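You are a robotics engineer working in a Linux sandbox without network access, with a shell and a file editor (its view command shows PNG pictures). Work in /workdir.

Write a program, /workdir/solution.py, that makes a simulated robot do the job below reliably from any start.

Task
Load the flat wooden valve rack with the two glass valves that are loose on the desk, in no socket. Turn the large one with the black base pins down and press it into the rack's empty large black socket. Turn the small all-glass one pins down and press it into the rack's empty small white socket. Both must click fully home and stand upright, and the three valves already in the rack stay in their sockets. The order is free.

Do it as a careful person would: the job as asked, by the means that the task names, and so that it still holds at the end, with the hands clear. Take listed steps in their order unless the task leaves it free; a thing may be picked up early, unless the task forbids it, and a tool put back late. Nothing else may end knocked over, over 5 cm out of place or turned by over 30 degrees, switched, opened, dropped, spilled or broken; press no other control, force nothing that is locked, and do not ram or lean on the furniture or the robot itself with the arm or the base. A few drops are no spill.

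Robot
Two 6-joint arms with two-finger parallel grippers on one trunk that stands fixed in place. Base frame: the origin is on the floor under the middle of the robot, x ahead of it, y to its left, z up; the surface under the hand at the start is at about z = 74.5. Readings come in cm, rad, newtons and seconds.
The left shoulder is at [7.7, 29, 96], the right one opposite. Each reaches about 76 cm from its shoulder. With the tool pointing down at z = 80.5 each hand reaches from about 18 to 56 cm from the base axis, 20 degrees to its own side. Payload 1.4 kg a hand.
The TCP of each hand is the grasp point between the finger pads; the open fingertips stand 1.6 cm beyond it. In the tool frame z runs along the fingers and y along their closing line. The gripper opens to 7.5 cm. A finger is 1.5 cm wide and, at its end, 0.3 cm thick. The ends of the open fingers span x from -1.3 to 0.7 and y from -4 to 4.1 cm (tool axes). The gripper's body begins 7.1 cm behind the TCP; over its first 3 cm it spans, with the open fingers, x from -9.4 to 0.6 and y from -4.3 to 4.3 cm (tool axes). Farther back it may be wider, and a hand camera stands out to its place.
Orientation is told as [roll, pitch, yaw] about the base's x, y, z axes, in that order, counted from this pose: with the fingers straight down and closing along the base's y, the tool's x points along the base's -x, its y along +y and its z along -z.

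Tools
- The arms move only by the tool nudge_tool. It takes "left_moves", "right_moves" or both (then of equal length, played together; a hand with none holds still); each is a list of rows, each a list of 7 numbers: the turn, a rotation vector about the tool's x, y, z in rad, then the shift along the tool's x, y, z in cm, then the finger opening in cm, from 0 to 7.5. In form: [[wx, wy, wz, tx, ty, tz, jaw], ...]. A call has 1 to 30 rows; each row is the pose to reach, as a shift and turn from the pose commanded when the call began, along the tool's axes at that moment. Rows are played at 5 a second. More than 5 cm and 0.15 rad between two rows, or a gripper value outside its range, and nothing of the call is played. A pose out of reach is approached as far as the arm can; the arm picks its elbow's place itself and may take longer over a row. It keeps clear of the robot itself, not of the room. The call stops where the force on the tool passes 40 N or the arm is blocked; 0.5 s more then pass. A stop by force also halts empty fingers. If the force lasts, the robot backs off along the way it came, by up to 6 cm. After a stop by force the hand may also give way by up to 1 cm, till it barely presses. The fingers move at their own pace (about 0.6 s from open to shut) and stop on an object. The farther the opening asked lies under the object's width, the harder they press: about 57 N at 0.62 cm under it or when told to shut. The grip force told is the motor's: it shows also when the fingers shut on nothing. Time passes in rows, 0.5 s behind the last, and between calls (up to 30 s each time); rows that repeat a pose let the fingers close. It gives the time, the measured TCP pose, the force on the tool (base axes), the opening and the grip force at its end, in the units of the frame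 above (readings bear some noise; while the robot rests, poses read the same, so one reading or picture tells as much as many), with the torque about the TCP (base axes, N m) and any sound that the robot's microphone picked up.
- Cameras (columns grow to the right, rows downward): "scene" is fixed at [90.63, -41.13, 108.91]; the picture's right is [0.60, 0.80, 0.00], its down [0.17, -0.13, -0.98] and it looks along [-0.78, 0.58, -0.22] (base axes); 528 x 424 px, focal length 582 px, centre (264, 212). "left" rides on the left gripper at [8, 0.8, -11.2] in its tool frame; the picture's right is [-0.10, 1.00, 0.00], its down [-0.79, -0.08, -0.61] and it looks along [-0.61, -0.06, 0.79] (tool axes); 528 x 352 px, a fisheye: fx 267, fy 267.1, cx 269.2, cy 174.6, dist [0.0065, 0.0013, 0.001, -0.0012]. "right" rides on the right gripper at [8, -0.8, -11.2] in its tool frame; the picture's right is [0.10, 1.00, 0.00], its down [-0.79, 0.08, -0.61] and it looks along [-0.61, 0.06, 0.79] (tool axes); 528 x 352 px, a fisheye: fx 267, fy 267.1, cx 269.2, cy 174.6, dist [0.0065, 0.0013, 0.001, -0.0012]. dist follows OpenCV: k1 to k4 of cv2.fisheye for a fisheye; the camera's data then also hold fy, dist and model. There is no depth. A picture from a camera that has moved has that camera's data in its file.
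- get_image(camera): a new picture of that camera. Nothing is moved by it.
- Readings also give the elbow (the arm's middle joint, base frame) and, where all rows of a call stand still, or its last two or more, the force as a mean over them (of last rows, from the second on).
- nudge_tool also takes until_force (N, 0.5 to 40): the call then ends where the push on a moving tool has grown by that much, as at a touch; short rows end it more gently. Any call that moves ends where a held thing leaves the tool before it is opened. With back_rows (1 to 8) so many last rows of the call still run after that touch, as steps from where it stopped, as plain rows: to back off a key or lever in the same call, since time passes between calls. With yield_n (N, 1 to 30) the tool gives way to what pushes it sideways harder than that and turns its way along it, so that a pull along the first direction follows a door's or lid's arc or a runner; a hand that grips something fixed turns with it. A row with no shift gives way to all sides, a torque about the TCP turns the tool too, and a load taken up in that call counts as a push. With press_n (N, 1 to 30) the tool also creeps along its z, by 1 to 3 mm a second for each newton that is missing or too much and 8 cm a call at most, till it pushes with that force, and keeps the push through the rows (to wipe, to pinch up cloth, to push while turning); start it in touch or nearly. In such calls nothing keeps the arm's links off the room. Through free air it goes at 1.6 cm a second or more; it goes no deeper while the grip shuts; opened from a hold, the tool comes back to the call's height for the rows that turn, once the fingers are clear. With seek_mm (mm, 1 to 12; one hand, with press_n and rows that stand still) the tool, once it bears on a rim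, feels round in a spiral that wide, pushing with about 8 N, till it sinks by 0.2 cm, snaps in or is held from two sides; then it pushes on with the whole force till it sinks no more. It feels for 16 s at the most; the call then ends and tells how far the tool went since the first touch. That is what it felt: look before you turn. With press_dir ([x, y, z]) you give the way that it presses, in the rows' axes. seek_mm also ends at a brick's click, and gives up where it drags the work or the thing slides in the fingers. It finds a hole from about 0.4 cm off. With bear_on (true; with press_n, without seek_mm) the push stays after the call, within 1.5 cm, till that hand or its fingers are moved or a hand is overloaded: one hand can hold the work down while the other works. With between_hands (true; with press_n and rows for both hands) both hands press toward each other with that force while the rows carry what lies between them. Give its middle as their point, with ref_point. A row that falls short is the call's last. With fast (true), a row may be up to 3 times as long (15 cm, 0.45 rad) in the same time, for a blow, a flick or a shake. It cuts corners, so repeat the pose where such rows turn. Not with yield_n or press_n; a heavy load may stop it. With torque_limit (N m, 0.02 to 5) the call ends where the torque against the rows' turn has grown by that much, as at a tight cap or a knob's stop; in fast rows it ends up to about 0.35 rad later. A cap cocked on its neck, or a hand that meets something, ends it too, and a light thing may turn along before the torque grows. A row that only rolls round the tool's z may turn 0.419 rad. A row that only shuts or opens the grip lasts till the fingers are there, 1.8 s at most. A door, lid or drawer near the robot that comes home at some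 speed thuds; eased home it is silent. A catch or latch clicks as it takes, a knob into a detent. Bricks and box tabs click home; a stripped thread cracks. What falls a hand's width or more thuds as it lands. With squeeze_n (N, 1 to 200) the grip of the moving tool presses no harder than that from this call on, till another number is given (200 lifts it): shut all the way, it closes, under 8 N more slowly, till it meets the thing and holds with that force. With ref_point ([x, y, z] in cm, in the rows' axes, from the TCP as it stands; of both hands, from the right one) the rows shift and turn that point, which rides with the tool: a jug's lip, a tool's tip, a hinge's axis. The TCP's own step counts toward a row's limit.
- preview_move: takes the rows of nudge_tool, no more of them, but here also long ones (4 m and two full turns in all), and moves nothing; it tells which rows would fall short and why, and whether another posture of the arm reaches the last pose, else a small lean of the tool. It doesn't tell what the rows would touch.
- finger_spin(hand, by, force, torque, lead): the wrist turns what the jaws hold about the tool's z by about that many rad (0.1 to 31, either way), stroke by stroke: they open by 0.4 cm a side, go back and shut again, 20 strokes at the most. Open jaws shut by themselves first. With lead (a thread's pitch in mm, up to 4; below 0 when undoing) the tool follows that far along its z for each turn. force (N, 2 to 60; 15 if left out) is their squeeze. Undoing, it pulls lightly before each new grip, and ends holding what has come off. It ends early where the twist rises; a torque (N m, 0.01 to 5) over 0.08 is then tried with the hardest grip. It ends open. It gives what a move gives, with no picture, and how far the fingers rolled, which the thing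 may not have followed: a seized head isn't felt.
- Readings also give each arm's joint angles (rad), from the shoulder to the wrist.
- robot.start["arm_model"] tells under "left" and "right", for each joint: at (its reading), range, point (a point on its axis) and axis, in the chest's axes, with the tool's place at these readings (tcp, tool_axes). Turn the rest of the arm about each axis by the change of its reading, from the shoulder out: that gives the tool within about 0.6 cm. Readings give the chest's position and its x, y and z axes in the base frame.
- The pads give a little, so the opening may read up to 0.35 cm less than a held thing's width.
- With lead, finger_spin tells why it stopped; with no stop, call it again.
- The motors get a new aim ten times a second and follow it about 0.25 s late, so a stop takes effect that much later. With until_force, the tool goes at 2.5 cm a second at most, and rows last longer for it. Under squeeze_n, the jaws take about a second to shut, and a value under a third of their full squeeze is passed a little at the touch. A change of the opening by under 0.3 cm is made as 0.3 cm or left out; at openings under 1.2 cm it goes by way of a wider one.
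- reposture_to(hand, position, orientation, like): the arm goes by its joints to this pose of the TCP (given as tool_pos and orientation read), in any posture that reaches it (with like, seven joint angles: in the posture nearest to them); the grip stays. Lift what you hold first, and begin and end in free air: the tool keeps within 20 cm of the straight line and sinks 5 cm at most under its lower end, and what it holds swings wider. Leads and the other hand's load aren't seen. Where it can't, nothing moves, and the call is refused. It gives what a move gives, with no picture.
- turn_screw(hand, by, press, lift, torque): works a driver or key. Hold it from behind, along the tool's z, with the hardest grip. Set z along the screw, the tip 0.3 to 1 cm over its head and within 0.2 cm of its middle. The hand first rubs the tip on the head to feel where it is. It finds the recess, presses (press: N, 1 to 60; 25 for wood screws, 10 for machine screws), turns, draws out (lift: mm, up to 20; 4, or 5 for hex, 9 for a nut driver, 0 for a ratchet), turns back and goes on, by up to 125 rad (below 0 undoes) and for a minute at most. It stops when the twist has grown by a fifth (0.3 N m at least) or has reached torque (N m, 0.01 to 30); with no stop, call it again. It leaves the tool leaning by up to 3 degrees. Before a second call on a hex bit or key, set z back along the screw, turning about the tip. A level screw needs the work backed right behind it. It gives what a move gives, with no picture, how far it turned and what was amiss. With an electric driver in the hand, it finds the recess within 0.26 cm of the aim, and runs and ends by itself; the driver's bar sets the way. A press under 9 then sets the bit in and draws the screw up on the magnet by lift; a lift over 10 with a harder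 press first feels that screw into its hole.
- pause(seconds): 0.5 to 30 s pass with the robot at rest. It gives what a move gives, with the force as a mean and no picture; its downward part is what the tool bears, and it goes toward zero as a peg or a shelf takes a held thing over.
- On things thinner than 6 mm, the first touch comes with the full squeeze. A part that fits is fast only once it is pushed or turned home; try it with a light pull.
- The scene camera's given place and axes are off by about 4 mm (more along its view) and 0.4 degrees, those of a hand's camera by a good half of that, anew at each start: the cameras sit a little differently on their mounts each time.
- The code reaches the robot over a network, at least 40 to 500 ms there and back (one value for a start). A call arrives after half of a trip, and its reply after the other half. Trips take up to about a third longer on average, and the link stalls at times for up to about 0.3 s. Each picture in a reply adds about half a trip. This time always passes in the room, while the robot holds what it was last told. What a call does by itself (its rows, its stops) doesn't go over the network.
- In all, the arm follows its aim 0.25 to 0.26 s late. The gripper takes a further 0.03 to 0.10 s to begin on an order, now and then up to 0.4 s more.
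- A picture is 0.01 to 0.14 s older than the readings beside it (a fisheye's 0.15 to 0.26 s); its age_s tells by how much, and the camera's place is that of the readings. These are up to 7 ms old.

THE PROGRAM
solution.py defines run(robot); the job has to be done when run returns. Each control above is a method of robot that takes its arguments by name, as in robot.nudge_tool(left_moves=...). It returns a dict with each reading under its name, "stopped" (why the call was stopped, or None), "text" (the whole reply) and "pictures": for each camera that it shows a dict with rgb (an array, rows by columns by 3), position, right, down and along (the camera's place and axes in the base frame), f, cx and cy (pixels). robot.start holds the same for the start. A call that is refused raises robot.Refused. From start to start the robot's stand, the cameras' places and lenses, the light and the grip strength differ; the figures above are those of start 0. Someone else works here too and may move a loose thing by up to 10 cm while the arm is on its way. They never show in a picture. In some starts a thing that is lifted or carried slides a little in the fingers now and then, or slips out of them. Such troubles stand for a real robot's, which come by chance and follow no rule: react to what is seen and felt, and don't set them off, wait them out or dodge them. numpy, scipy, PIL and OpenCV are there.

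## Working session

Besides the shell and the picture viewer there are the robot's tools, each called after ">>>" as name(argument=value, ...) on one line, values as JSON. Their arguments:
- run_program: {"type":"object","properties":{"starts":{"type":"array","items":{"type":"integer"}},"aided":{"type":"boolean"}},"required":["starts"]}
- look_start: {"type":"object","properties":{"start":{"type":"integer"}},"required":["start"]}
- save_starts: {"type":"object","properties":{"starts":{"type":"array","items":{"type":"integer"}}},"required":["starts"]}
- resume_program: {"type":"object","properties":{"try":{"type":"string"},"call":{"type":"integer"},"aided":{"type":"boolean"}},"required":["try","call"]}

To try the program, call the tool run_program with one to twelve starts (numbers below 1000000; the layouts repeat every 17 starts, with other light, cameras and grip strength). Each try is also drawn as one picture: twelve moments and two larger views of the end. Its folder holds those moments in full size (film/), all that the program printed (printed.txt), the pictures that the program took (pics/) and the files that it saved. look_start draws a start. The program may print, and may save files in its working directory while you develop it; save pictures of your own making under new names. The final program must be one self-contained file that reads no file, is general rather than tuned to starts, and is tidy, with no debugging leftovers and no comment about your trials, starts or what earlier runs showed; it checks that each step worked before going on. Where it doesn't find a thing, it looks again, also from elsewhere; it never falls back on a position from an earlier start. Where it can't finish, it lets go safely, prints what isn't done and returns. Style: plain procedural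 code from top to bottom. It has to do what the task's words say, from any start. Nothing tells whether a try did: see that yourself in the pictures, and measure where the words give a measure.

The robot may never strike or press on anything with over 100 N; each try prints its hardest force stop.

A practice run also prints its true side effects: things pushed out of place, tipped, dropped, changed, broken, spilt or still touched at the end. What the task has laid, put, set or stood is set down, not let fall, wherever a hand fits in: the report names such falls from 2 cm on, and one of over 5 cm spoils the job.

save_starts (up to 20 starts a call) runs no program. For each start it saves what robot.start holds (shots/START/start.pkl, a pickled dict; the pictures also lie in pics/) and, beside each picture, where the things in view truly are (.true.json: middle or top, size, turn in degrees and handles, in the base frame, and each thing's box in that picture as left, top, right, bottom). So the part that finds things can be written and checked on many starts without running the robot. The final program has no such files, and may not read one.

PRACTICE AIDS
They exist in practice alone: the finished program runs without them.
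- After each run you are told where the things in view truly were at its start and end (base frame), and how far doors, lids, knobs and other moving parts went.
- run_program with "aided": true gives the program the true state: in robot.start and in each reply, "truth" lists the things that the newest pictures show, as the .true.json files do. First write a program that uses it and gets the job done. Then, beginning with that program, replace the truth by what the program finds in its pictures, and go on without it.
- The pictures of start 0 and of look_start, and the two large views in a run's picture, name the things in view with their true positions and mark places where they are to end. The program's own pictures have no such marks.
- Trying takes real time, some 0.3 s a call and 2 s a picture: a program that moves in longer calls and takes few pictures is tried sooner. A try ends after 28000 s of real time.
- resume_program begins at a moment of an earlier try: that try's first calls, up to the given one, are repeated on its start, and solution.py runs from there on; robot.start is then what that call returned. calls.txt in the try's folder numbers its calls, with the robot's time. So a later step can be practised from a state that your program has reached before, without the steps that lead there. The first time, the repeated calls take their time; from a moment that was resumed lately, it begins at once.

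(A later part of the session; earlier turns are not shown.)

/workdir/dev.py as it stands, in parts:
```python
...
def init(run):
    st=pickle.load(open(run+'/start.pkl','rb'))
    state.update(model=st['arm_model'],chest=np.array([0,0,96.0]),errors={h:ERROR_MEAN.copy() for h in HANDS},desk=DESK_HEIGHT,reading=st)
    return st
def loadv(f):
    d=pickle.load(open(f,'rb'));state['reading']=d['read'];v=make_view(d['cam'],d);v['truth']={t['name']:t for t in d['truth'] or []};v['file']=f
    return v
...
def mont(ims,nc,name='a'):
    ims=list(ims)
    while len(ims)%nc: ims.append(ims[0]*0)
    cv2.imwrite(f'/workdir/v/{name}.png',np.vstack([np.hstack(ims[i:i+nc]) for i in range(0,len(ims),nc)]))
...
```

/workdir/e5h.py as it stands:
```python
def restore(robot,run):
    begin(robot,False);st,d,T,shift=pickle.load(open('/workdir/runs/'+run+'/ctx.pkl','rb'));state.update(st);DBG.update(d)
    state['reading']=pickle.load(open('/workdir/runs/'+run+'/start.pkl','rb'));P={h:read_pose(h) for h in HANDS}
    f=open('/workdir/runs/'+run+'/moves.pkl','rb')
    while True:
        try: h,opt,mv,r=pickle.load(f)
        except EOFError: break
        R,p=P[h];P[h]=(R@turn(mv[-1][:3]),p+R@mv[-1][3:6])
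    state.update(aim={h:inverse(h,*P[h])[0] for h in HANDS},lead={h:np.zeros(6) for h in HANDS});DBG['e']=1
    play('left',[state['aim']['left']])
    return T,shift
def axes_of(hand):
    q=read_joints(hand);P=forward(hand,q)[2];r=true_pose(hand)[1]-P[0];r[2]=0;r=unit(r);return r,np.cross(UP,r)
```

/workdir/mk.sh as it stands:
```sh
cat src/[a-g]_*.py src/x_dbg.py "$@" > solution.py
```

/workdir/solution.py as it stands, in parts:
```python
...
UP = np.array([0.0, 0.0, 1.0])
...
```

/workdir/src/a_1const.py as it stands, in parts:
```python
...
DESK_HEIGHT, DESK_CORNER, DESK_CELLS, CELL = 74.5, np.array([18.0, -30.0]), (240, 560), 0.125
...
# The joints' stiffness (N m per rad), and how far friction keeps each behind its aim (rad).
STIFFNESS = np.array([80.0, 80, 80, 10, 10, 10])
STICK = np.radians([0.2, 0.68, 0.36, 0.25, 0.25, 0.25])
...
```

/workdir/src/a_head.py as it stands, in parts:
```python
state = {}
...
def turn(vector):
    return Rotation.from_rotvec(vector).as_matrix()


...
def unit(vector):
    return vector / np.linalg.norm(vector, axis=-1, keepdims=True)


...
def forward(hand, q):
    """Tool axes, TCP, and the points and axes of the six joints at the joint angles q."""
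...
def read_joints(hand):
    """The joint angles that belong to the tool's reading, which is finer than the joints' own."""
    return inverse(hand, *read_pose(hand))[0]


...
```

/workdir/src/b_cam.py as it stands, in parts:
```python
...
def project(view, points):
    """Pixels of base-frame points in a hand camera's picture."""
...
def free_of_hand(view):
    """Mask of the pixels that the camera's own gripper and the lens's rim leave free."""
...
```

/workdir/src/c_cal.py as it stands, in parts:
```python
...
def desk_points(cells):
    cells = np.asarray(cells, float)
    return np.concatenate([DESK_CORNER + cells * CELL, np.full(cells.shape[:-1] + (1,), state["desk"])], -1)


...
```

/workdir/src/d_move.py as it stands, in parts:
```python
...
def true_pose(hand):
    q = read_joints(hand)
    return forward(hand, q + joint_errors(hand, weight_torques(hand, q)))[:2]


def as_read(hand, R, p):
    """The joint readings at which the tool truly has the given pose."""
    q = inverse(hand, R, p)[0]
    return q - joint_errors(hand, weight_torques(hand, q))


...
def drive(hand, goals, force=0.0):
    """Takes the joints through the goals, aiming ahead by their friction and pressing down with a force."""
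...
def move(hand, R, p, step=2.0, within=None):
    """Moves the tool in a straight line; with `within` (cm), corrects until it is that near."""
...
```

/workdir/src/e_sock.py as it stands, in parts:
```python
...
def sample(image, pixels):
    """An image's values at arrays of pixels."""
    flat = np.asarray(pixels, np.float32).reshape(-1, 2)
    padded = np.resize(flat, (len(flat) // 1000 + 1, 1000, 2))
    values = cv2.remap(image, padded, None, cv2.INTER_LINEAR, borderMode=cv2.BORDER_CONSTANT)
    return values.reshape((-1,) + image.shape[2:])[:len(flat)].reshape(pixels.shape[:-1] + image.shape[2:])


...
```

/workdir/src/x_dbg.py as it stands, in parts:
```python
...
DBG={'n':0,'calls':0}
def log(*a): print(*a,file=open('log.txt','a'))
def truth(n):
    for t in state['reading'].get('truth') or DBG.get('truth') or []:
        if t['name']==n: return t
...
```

View /workdir/v/a.png

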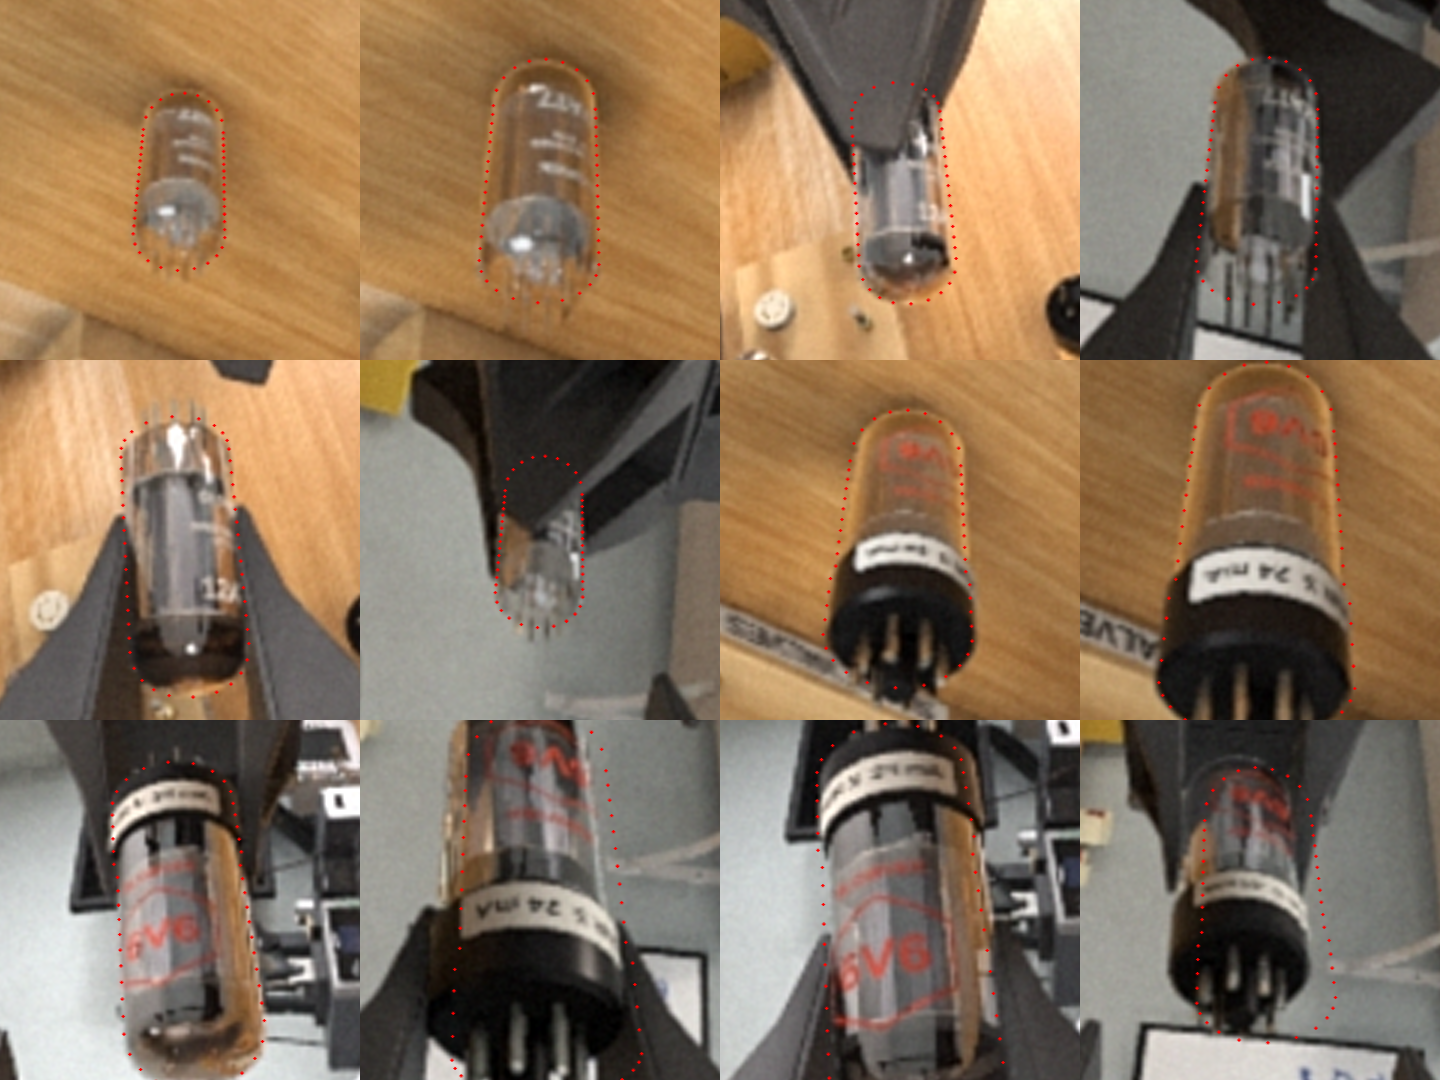

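```bash
cd /workdir && sed -i 's/STIFFNESS = np.array(\[80.0, 80, 80, 10, 10, 10\])/STIFFNESS = np.array([80.0, 80, 80, 20, 10, 10])/' src/a_1const.py && cat > src/g_insert.py <<'E'
# ---------------------------------------------------------------- pressing a valve in

def tool_height(hand):
    return true_pose(hand)[1][2]


def touch_down(hand, R, p):
    """Lowers the tool over p in small steps until the valve bears on something. Returns where that is."""
    move(hand, R, p + 0.6 * UP, step=1.0, within=0.15)
    for height in np.arange(0.3, -1.6, -0.25):
        drive(hand, [as_read(hand, R, p + height * UP)])
        if tool_height(hand) > p[2] + height + 0.35:
            break
    return np.r_[p[:2], tool_height(hand)]


def press_home(hand, R, p):
    """Presses straight down, ever harder, until the click is heard."""
    clicked = False
    for force in (4, 8, 12, 16, 20, 23, 26, 29):
        drive(hand, [as_read(hand, R, np.r_[p[:2], tool_height(hand)])] * 2, force)
        clicked = "snap" in state["reading"]["text"]
        if clicked:
            break
    drive(hand, [as_read(hand, R, np.r_[p[:2], tool_height(hand) + 0.2])], 1.0)
    return clicked


def feel_for_hole(hand, R, p, reach):
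    """Sweeps the valve lightly from side to side over the socket, line by line, until the hole catches it.
    p is the tool's place with the valve on the socket's middle. Returns its place in the hole, or None."""
    outward = np.r_[(p - forward(hand, read_joints(hand))[2][0])[:2], 0]
    swing, outward = (0.8 + reach) / np.linalg.norm(outward), unit(outward)
    start = touch_down(hand, R, p - reach * outward)
    if start[2] < p[2] - 0.55:
        return true_pose(hand)[1]
    ends, advance, side, held = [true_pose(hand)[1]], 0.0, 0, 0
    while (ends[-1] - p) @ outward < reach + 0.1 and advance < 2 * reach + 0.8:
        goals, last_side, side = [], side, -1 if side > 0 else 1
        for share in np.linspace(0.2, 1, 5):
            advance += 0 if held else 0.016
            q = as_read(hand, R, start + advance * outward)
            q[0] += swing * (last_side + share * (side - last_side))
            goals.append(q)
        drive(hand, goals, 1.5)
        ends.append(true_pose(hand)[1])
        short = np.linalg.norm(ends[-1] - ends[-2]) < 0.55 + reach and last_side != 0
        held = held + 1 if short or ends[-1][2] < start[2] - 0.25 else 0
        log('    sweep',np.array([(ends[-1]-p)@outward,(ends[-1]-p)@np.cross(UP,outward),(ends[-1]-p)[2],np.linalg.norm(ends[-1] - ends[-2])]),held) #DBG
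        if held == 2:
            return (ends[-1] + ends[-2]) / 2
    return None


E
cat > e5.py <<'E'
def run(robot):
    T,shift=restore(robot,'016_start0');h='left';DBG['e']=0
    R,p=true_pose(h);c=np.array(truth('driver valve')['centre']);r,t=axes_of(h)
    tip=p+(c-[53.5,-6,77.6]-2.8*UP)*0+np.array([-0.15,0,-4.0]);mid=p+[53.5,-6,80.4]-c;tip=mid-4.0*UP
    W=TURN(r,t);R=W@R;mid=tip+W@(mid-tip)
    move(h,R,mid+1.5*UP)
    g=feel_for_hole(h,R,mid,0.35)
    if g is not None: print(press_home(h,R,g))
E
echo "TURN=lambda r,t: about_z(18)@turn(t*np.radians(4))" > e5p.py; sh mk.sh e5h.py e5.py e5p.py
```

```text
(no output)
```

>>> resume_program(try="016_start0", call=71, aided=true)

```text
start 0: the program ran to its end; ended at 163 s after 19 calls; force stops 0; side effects: preamp valve is still touched; picture: runs/023_start0/film.png
truly, at the start (base frame, cm): right octal rack socket middle [53.0, 5.0, 77.5], turned -90.0 degrees; right noval rack socket middle [53.5, -6.0, 77.1], turned -90.0 degrees; power valve middle [38.0, 2.0, 79.2], turned -90.0 degrees; driver valve middle [38.0, -12.0, 77.3], turned -90.0 degrees; spare rectifier valve middle [53.0, 11.0, 81.5], turned -90.0 degrees; spare power valve middle [53.0, 17.0, 81.7], turned -90.0 degrees; glass fuse middle [48.7, 1.0, 77.9], turned -90.0 degrees; blackened fuse middle [48.7, -3.5, 77.9], turned -90.0 degrees; valve rack middle [51.5, 5.0, 75.6], turned -90.0 degrees; spare preamp valve middle [53.5, -0.5, 79.8], turned -90.0 degrees; glass beaker middle [58.0, 25.5, 80.0], turned -90.0 degrees; valve type knob middle [66.1, 7.0, 82.9], turned to -0.0 degrees (shut -50.0, open 100.0); dummy load middle [55.7, -34.0, 78.1], turned -90.0 degrees; lid middle [62.5, 36.0, 85.3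], turned -80.0 degrees; speaker plug middle [47.8, -42.0, 75.2], turned -177.0 degrees; amplifier plug middle [65.5, -22.8, 79.3], turned -90.0 degrees
truly, at the end (base frame, cm): right octal rack socket middle [53.0, 5.0, 77.5], turned -90.0 degrees; right noval rack socket middle [53.5, -6.0, 77.1], turned -90.0 degrees; driver valve middle [53.5, -6.1, 80.4], turned 8.0 degrees; spare preamp valve middle [53.5, -0.5, 79.8], turned -90.0 degrees; blackened fuse middle [48.7, -3.5, 77.9], turned -90.0 degrees; glass fuse middle [48.7, 1.0, 77.9], turned -90.0 degrees; valve rack middle [51.5, 5.0, 75.6], turned -90.0 degrees; test button middle [66.7, -4.5, 82.2], slid to -0.0 (shut 0.0, open 0.2); spare rectifier valve middle [53.0, 11.0, 81.5], turned -90.0 degrees; power valve middle [38.0, 2.0, 79.2], turned -90.0 degrees; valve type knob middle [66.1, 7.0, 82.9], turned to -0.0 degrees (shut -50.0, open 100.0); amplifier plug middle [65.5, -22.8, 79.3], turned -90.0 degrees; valve tester middle [72.0, 4.5, 78.2], turned -90.0 degrees; spare power valve middle [53.0, 17.0, 81.7], turned -90.0 degrees; dummy load middle [55.7, -34.0, 78.1], turned -90.0 degrees; speaker plug middle [47.8, -42.0, 75.2], turned -177.0 degrees
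truly, parts that move: valve type knob turns from -50 (shut) to 100 (open) degrees: -0 at the start, -0 to -0 on the way, -0 at the end; test button slides from 0 (shut) to 2 (open) mm: -0 at the start, -0 to -0 on the way, -0 at the end
False
```

```bash
cd /workdir && cat > lg.sh <<'E'
cat runs/$1*/log.txt | sed -e "s/jaw [0-9. ]*(.[dp]., / /; s/stops so far: [0-9]*//; s/stopped in row/STOP/; s/the commanded pose is now the measured one//" | cut -c1-${3:-150} | tail -n ${2:-40}
E
sh lg.sh 023
```

```text
#72 l t=133.6 [52.37 -5.33 82.46] F [-1.1, 0.6, -0.1]  [53.4, -6.0, 81.8], -10.0, 0) e [ 0.2  0.5 -0.1 -0.2  0.1  0. ]
#73 l t=135.8 [52.64 -5.36 82.49] F [-4.8, 5.7, -1.2]  [53.6, -5.9, 81.8], 8.0, 4)
#74 l t=137.5 [52.37 -5.08 81.66] F [4.2, -2.6, -0.2]  [53.2, -5.8, 80.9], 8.0, 4)
#75 l t=138.8 [52.31 -5.21 81.24] F [0.2, -0.1, 1.5]  [53.2, -5.8, 80.5], 8.0, 4)
#76 l t=140.1 [52.42 -5.05 81.13] F [1.8, -1.3, 2.5]  [53.2, -5.8, 80.4], 8.0, 4)
#77 l t=141.4 [52.32 -5.24 81.14] F [4.7, -4.2, 4.3]  [53.2, -5.8, 80.4], 8.0, 4)
#78 l t=142.7 [52.44 -5.06 81.1 ] F [4.1, -3.8, 5.1]  [53.2, -5.8, 80.4], 8.0, 4)
#79 l t=144.9 [52.07 -5.56 81.11] F [-1.9, 4.0, 2.1]  [53.1, -6.0, 80.4], 8.0, 4)
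    sweep [-0.44 -0.5   0.06  0.62] 0
#80 l t=147.0 [52.58 -4.89 81.1 ] F [-7.1, 5.1, 1.8]  [53.3, -5.8, 80.4], 8.0, 4)
    sweep [-0.45  0.34  0.05  0.84] 1
#81 l t=149.1 [52.32 -5.67 81.09] F [-4.0, 5.7, 2.4]  [53.3, -6.1, 80.4], 8.0, 4)
    sweep [-0.17 -0.44  0.03  0.82] 2
#82 l t=150.6 [52.51 -5.29 81.07] F [2.1, -2.1, 3.6]  [53.3, -6.1, 80.4], 8.0, 3)
#83 l t=152.0 [52.42 -5.29 80.86] F [-6.1, 4.5, 7.8]  [53.3, -6.1, 80.4], 8.0, 3)
#84 l t=153.5 [52.37 -5.32 80.74] F [-1.6, 1.8, 12.3]  [53.3, -6.1, 80.4], 8.0, 3)
#85 l t=155.1 [52.36 -5.31 80.58] F [-4.9, 2.4, 16.7]  [53.4, -6.1, 80.4], 8.0, 3)
#86 l t=156.5 [52.27 -5.29 80.48] F [-0.9, 0.6, 20.4]  [53.3, -6.1, 80.4], 8.0, 3)
#87 l t=158.1 [52.22 -5.28 80.21] F [-5.7, 3.8, 24.7]  [53.4, -6.1, 80.4], 8.0, 3)
#88 l t=159.9 [52.53 -5.38 81.06] F [-3.3, 3.5, 1.5]  [53.4, -6.1, 80.4], 8.0, 3)  STOP 3 (left hand): the arm was blocked; 
#89 l t=161.9 [52.57 -5.35 80.95] F [-10.0, 8.0, 2.7]  [53.5, -6.1, 80.4], 8.0, 3)  STOP 6 (left hand): the arm was blocked; 
#90 l t=163.2 [52.58 -5.57 80.97] F [-3.0, 3.3, 4.0]  [53.5, -6.1, 80.4], 8.0, 4) 
```

```bash
cd /workdir && cat > e5.py <<'E'
def run(robot):
    T,shift=restore(robot,'016_start0');h='left';DBG['e']=0
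    R,p=true_pose(h);c=np.array(truth('driver valve')['centre']);r,t=axes_of(h)
    mid=p+[53.5,-6,80.4]-c
    for k in range(8):
        move(h,R,mid+0.7*UP+0.3*t,step=1);move(h,R,mid+0.5*UP,step=1);drive(h,[as_read(h,R,mid-0.3*UP)])
        c=np.array(truth('driver valve')['centre']);d=np.array([53.5,-6,c[2]])-c
        if np.linalg.norm(d)<0.05: break
        mid=mid+0.7*d
    p=true_pose(h)[1];tip=p-4*UP
    for F in(1.5,3,4.5,6,8,10,12,14,16,18):
        z=tool_height(h)-p[2];goals=[]
        for a in np.arange(0,6.3,1.05):
            W=turn(np.radians(1.2)*(r*np.cos(a)+t*np.sin(a)));goals.append(as_read(h,W@R,tip+W@(p-tip)+z*UP))
        drive(h,goals+[as_read(h,R,p+z*UP)],F);log('  F',F)
        if 'snap' in state['reading']['text']: break
E
sh mk.sh e5h.py e5.py
```

```text
(no output)
```

>>> resume_program(try="016_start0", call=71, aided=true)

```text
start 0: the program ran to its end; ended at 161 s after 13 calls; force stops 0; side effects: preamp valve is still touched; picture: runs/024_start0/film.png
truly, at the start (base frame, cm): right octal rack socket middle [53.0, 5.0, 77.5], turned -90.0 degrees; right noval rack socket middle [53.5, -6.0, 77.1], turned -90.0 degrees; power valve middle [38.0, 2.0, 79.2], turned -90.0 degrees; driver valve middle [38.0, -12.0, 77.3], turned -90.0 degrees; spare rectifier valve middle [53.0, 11.0, 81.5], turned -90.0 degrees; spare power valve middle [53.0, 17.0, 81.7], turned -90.0 degrees; glass fuse middle [48.7, 1.0, 77.9], turned -90.0 degrees; blackened fuse middle [48.7, -3.5, 77.9], turned -90.0 degrees; valve rack middle [51.5, 5.0, 75.6], turned -90.0 degrees; spare preamp valve middle [53.5, -0.5, 79.8], turned -90.0 degrees; glass beaker middle [58.0, 25.5, 80.0], turned -90.0 degrees; valve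 type knob middle [66.1, 7.0, 82.9], turned to -0.0 degrees (shut -50.0, open 100.0); dummy load middle [55.7, -34.0, 78.1], turned -90.0 degrees; lid middle [62.5, 36.0, 85.3], turned -80.0 degrees; speaker plug middle [47.8, -42.0, 75.2], turned -177.0 degrees; amplifier plug middle [65.5, -22.8, 79.3], turned -90.0 degrees
truly, at the end (base frame, cm): right octal rack socket middle [53.0, 5.0, 77.5], turned -90.0 degrees; right noval rack socket middle [53.5, -6.0, 77.1], turned -90.0 degrees; driver valve middle [53.5, -6.0, 79.7], turned -10.0 degrees; spare preamp valve middle [53.5, -0.5, 79.8], turned -90.0 degrees; blackened fuse middle [48.7, -3.5, 77.9], turned -90.0 degrees; glass fuse middle [48.7, 1.0, 77.9], turned -90.0 degrees; valve rack middle [51.5, 5.0, 75.6], turned -90.0 degrees; test button middle [66.7, -4.5, 82.2], slid to -0.0 (shut 0.0, open 0.2); spare rectifier valve middle [53.0, 11.0, 81.5], turned -90.0 degrees; power valve middle [38.0, 2.0, 79.2], turned -90.0 degrees; valve type knob middle [66.1, 7.0, 82.9], turned to -0.0 degrees (shut -50.0, open 100.0); amplifier plug middle [65.5, -22.8, 79.3], turned -90.0 degrees; valve tester middle [72.0, 4.5, 78.2], turned -90.0 degrees; spare power valve middle [53.0, 17.0, 81.7], turned -90.0 degrees; dummy load middle [55.7, -34.0, 78.1], turned -90.0 degrees; speaker plug middle [47.8, -42.0, 75.2], turned -177.0 degrees
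truly, parts that move: valve type knob turns from -50 (shut) to 100 (open) degrees: -0 at the start, -0 to -0 on the way, -0 at the end; test button slides from 0 (shut) to 2 (open) mm: -0 at the start, -0 to -0 on the way, -0 at the end
```

```bash
cd /workdir && sh lg.sh 024
```

```text
#72 l t=133.6 [52.37 -5.33 82.46] F [-1.1, 0.6, -0.1]  [53.4, -6.0, 81.8], -10.0, 0) e [ 0.2  0.5 -0.1 -0.2  0.1  0. ]
#73 l t=135.3 [52.41 -4.98 81.62] F [-2.1, 1.9, 0.0]  [53.3, -5.9, 81.0], -10.0, 0)
#74 l t=136.9 [52.26 -5.26 81.51] F [-0.3, 1.6, 1.2]  [53.3, -5.9, 80.8], -10.0, 0)
#75 l t=138.2 [52.57 -5.22 81.21] F [4.0, -3.2, 3.2]  [53.5, -6.0, 80.5], -10.0, 0)
#76 l t=140.7 [52.48 -5.19 81.11] F [-5.7, 4.9, 1.6]  [53.5, -6.0, 80.5], -10.0, 1)
  F 1.5
#77 l t=143.2 [52.58 -5.07 80.94] F [-9.1, 6.1, 3.3]  [53.5, -6.0, 80.4], -10.0, 1)
  F 3
#78 l t=145.8 [52.47 -5.16 80.83] F [-5.9, 4.4, 5.3]  [53.5, -6.0, 80.3], -10.0, 0)
  F 4.5
#79 l t=148.3 [52.52 -5.06 80.76] F [-9.4, 6.7, 6.8]  [53.5, -6.0, 80.3], -10.0, 1)
  F 6
#80 l t=150.8 [52.44 -5.11 80.66] F [-6.5, 4.7, 9.3]  [53.5, -6.0, 80.3], -10.0, 1)
  F 8
#81 l t=153.3 [52.4 -5.1 80.5] F [-4.6, 4.9, 10.5]  [53.5, -6.0, 80.2], -10.0, 1)
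  F 10
#82 l t=155.9 [52.45 -5.05 80.33] F [-8.7, 7.1, 14.7]  [53.5, -6.0, 80.1], -10.0, 1)
  F 12
#83 l t=158.4 [52.38 -5.08 80.25] F [-6.2, 4.2, 15.5]  [53.5, -6.0, 80.0], -10.0, 1)
  F 14
#84 l t=160.9 [52.36 -5.13 79.81] F [-6.3, 3.9, 17.8]  [53.5, -6.0, 79.7], -10.0, 0) heard: snap
  F 16
```

```bash
cd /workdir && cat > e5.py <<'E'
def run(robot):
    T,shift=restore(robot,RUN);h='left';DBG['e']=0
    R,p=true_pose(h);c=np.array(truth(NAME)['centre']);r,t=axes_of(h)
    mid=p+S-c;rng=np.random.default_rng(1)
    for k in range(22):
        a=rng.uniform(0,6.3);off=rng.uniform(0.1,0.33)*(r*np.cos(a)+t*np.sin(a))-0.12*r;m=mid+off
        move(h,R,m+0.7*UP+0.3*t,step=1);move(h,R,m+0.5*UP,step=1);drive(h,[as_read(h,R,m-0.3*UP)])
        c=np.array(truth(NAME)['centre'])-S;t0=truth(NAME)['tilt']
        p=true_pose(h)[1];tip=p-ARM*UP;zs=[]
        for F in(3,7):
            z=tool_height(h)-p[2];goals=[]
            for a in np.arange(0,6.3,1.05):
                W=turn(np.radians(1.5)*(r*np.cos(a)+t*np.sin(a)));goals.append(as_read(h,W@R,tip+W@(p-tip)+z*UP))
            drive(h,goals+[as_read(h,R,p+z*UP)],F);zs.append(tool_height(h)-p[2])
        log('RES',c.round(1),t0,'|%.2f|'%np.hypot(*c[:2]),(np.array(truth(NAME)['centre'])-S).round(1),np.array(zs))
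        drive(h,[as_read(h,R,true_pose(h)[1]+0.2*UP)]);move(h,R,true_pose(h)[1]+1.2*UP,step=1)
E
echo "RUN='016_start0';NAME='driver valve';S=np.array([53.5,-6,80.4]);ARM=4" > e5p.py; sh mk.sh e5h.py e5.py e5p.py
```

```text
(no output)
```

>>> resume_program(try="016_start0", call=71, aided=true)

```text
start 0: the program ran to its end; ended at 412 s after 155 calls; force stops 0; side effects: preamp valve is still touched; picture: runs/025_start0/film.png
truly, at the start (base frame, cm): right octal rack socket middle [53.0, 5.0, 77.5], turned -90.0 degrees; right noval rack socket middle [53.5, -6.0, 77.1], turned -90.0 degrees; power valve middle [38.0, 2.0, 79.2], turned -90.0 degrees; driver valve middle [38.0, -12.0, 77.3], turned -90.0 degrees; spare rectifier valve middle [53.0, 11.0, 81.5], turned -90.0 degrees; spare power valve middle [53.0, 17.0, 81.7], turned -90.0 degrees; glass fuse middle [48.7, 1.0, 77.9], turned -90.0 degrees; blackened fuse middle [48.7, -3.5, 77.9], turned -90.0 degrees; valve rack middle [51.5, 5.0, 75.6], turned -90.0 degrees; spare preamp valve middle [53.5, -0.5, 79.8], turned -90.0 degrees; glass beaker middle [58.0, 25.5, 80.0], turned -90.0 degrees; valve type knob middle [66.1, 7.0, 82.9], turned to -0.0 degrees (shut -50.0, open 100.0); dummy load middle [55.7, -34.0, 78.1], turned -90.0 degrees; lid middle [62.5, 36.0, 85.3], turned -80.0 degrees; speaker plug middle [47.8, -42.0, 75.2], turned -177.0 degrees; amplifier plug middle [65.5, -22.8, 79.3], turned -90.0 degrees
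truly, at the end (base frame, cm): right octal rack socket middle [53.1, 4.9, 77.5], turned -90.0 degrees; right noval rack socket middle [53.6, -6.1, 77.1], turned -90.0 degrees; driver valve middle [53.1, -5.9, 81.0], turned -9.0 degrees; spare preamp valve middle [53.6, -0.6, 79.8], turned -90.0 degrees; blackened fuse middle [48.8, -3.6, 77.9], turned -90.0 degrees; glass fuse middle [48.8, 0.9, 77.9], turned -90.0 degrees; valve rack middle [51.6, 4.9, 75.6], turned -90.0 degrees; test button middle [66.7, -4.5, 82.2], slid to -0.0 (shut 0.0, open 0.2); spare rectifier valve middle [53.1, 10.9, 81.5], turned -90.0 degrees; power valve middle [38.0, 2.0, 79.2], turned -90.0 degrees; valve type knob middle [66.1, 7.0, 82.9], turned to -0.0 degrees (shut -50.0, open 100.0); amplifier plug middle [65.5, -22.8, 79.3], turned -90.0 degrees; valve tester middle [72.0, 4.5, 78.2], turned -90.0 degrees; spare power valve middle [53.0, 16.9, 81.7], turned -90.0 degrees; dummy load middle [55.7, -34.0, 78.1], turned -90.0 degrees; speaker plug middle [47.8, -42.0, 75.2], turned -177.0 degrees
truly, parts that move: valve type knob turns from -50 (shut) to 100 (open) degrees: -0 at the start, -0 to -0 on the way, -0 at the end; test button slides from 0 (shut) to 2 (open) mm: -0 at the start, -0 to -0 on the way, -0 at the end
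```

```bash
cd /workdir && grep RES runs/025*/log.txt | sort -t'|' -k2
```

```text
RES [0. 0. 0.] 0 |0.00| [ 0.   0.  -0.1] [-0.16 -0.36]
RES [0.  0.  0.1] 1 |0.00| [ 0.   0.  -0.1] [-0.17 -0.4 ]
RES [0.  0.  0.1] 1 |0.00| [ 0.   0.  -0.1] [-0.18 -0.41]
RES [0.1 0.  0.1] 1 |0.10| [ 0.1  0.  -0.1] [-0.13 -0.36]
RES [-0.1  0.   0. ] 0 |0.10| [-0.1  0.   0. ] [-0.09 -0.22]
RES [ 0.1 -0.1  0.1] 0 |0.14| [ 0.1 -0.1 -0.1] [-0.11 -0.38]
RES [-0.1  0.1  0. ] 0 |0.14| [-0.2  0.1  0. ] [-0.07 -0.2 ]
RES [0.  0.2 0. ] 0 |0.20| [-0.1  0.2  0. ] [-0.1  -0.26]
RES [-0.2  0.   0.1] 0 |0.20| [-0.2  0.   0. ] [-0.09 -0.26]
RES [0.  0.2 0. ] 0 |0.20| [0.  0.2 0. ] [-0.07 -0.23]
RES [-0.2  0.1  0. ] 0 |0.22| [-0.2  0.1  0. ] [-0.06 -0.18]
RES [-0.2  0.1  0. ] 0 |0.22| [-0.2  0.1  0. ] [-0.09 -0.19]
RES [-0.2 -0.1  0. ] 0 |0.22| [-0.2 -0.1  0. ] [-0.1  -0.25]
RES [ 0.2 -0.2  0.1] 0 |0.28| [ 0.1 -0.1 -0.1] [-0.25 -0.46]
RES [-0.2  0.2  0.1] 1 |0.28| [-0.2  0.2  0. ] [-0.18 -0.3 ]
RES [-0.2  0.2  0. ] 0 |0.28| [-0.3  0.2  0. ] [-0.06 -0.24]
RES [-0.3  0.   0. ] 0 |0.30| [-0.3  0.   0. ] [-0.04 -0.23]
RES [-0.3  0.   0. ] 0 |0.30| [-0.3  0.   0. ] [-0.06 -0.2 ]
RES [0.  0.3 0. ] 0 |0.30| [0.  0.3 0. ] [-0.09 -0.21]
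RES [0.3 0.1 0. ] 0 |0.32| [0.3 0.1 0. ] [-0.07 -0.22]
RES [-0.3  0.2  0. ] 0 |0.36| [-0.4  0.2  0. ] [-0.07 -0.2 ]
RES [-0.4  0.   0. ] 0 |0.40| [-0.4  0.1  0. ] [-0.08 -0.25]
```

```bash
cd /workdir && cat > p2.py <<'E'
from dev import *
ims=[]
for run,ns in(('runs/016_start0',(1,4,9)),('runs/005_start7',(2,6,10))):
    init(run);fs=sorted(glob.glob(run+'/s0*.pkl'))
    for n in ns:
        v=loadv(fs[n]);I=cv2.GaussianBlur(v['rgb'],(0,0),0.8)
        c=np.log(I[...,0]+10)-np.log(I[...,2]+10)
        px=project(v,desk_points(np.stack(np.indices(DESK_CELLS),-1)[::8,::8]));ok=sample(free_of_hand(v),px)>0
        ref=np.median(sample(c,px)[ok]);print(ref)
        g=np.clip(1-c/ref,0,1)
        ims+=[v['rgb'][:,:,::-1].astype(np.uint8),cv2.cvtColor((g*255).astype(np.uint8),cv2.COLOR_GRAY2BGR)]
mont([cv2.resize(i,None,fx=.75,fy=.75,interpolation=cv2.INTER_AREA) for i in ims],4)
E
python3 p2.py
```

```text
0.60065025
0.599342
0.74324167
0.7149623
0.73985136Traceback (most recent call last):
  File "/workdir/p2.py", line 6, in <module>
    v=loadv(fs[n]);I=cv2.GaussianBlur(v['rgb'],(0,0),0.8)
            ~~^^^
IndexError: list index out of range
```

View /workdir/v/a.png

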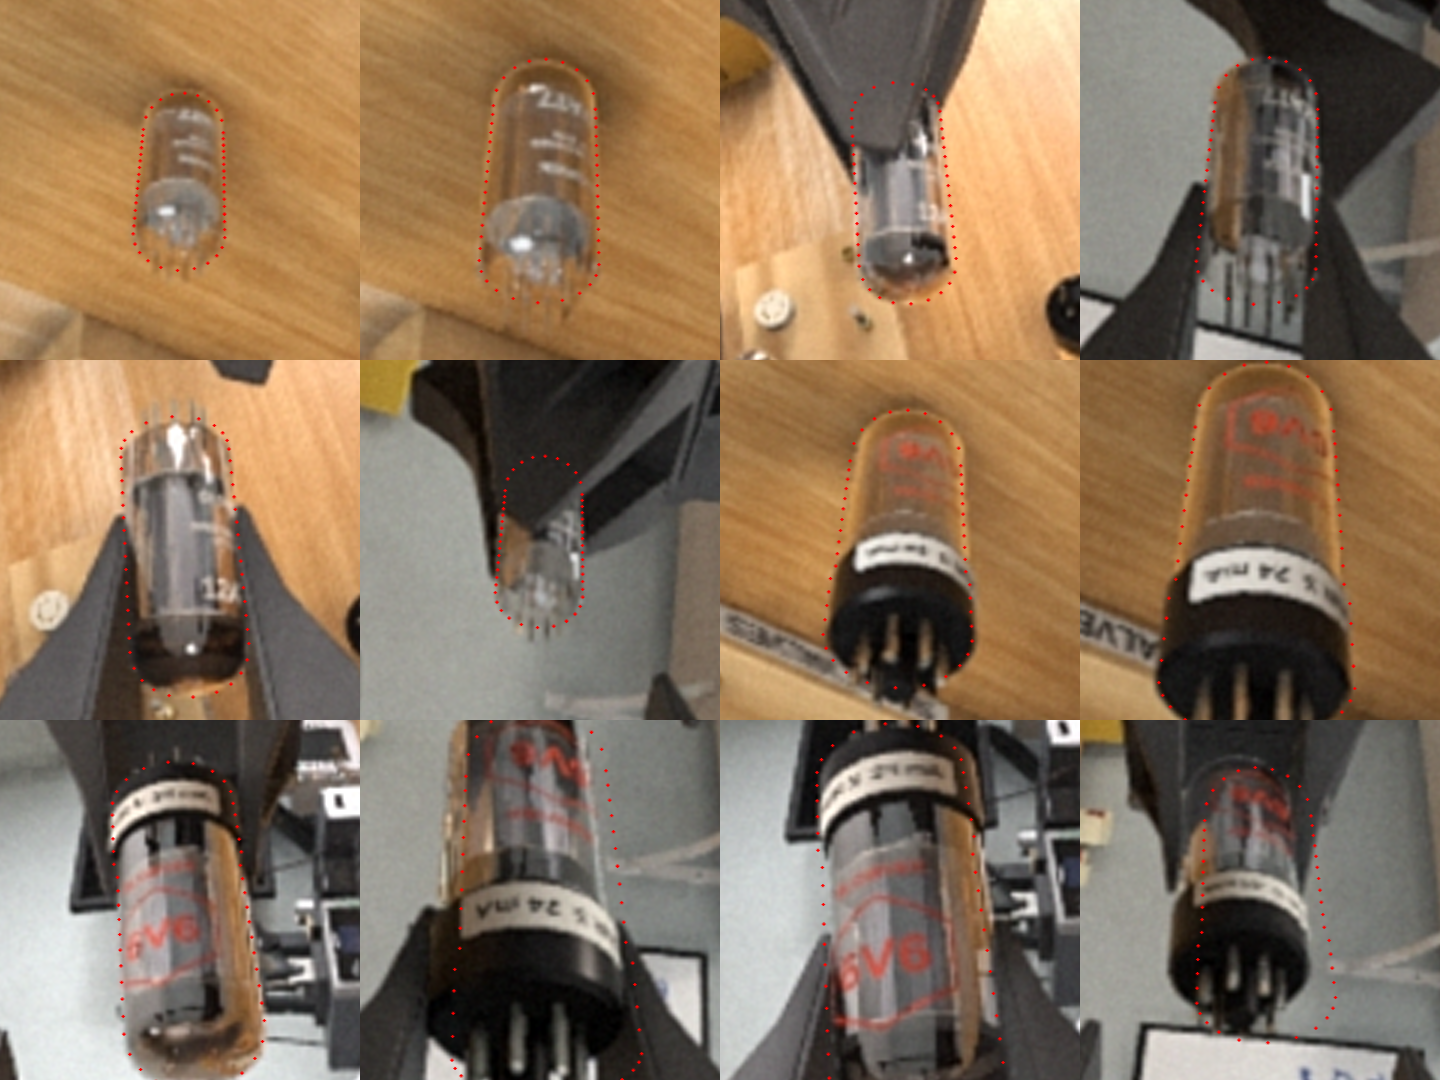

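```bash
cd /workdir; ls; ls src; wc -l src/*; cat mk.sh lg.sh
```

```text
c1.py
c2.py
c3.py
c4.py
dev.py
e1.py
e2.py
e3.py
e4.py
e4h.py
e5.py
e5h.py
e5p.py
e6.py
fit1.py
k1.py
k2.py
k3.py
k4.py
k5.py
k6.py
lg.sh
mk.sh
mont.py
o1.py
ov.py
p1.py
p2.py
pics
runs
s1.py
shots
show_truth.py
solution.py
src
src_old1
start0
t1.py
t2.py
t3.py
v
view.py
a_0.py
a_1const.py
a_2const.py
a_head.py
b_cam.py
base.py
c_cal.py
cam.py
d_move.py
e_sock.py
f_valve.py
g_insert.py
kin.py
x_dbg.py
   12 src/a_0.py
   27 src/a_1const.py
    9 src/a_2const.py
   95 src/a_head.py
   69 src/b_cam.py
   37 src/base.py
  104 src/c_cal.py
   21 src/cam.py
  111 src/d_move.py
   85 src/e_sock.py
   39 src/f_valve.py
   54 src/g_insert.py
   55 src/kin.py
   27 src/x_dbg.py
  745 total
cat src/[a-g]_*.py src/x_dbg.py "$@" > solution.py
cat runs/$1*/log.txt | sed -e "s/jaw [0-9. ]*(.[dp]., / /; s/stops so far: [0-9]*//; s/stopped in row/STOP/; s/the commanded pose is now the measured one//" | cut -c1-${3:-150} | tail -n ${2:-40}
```

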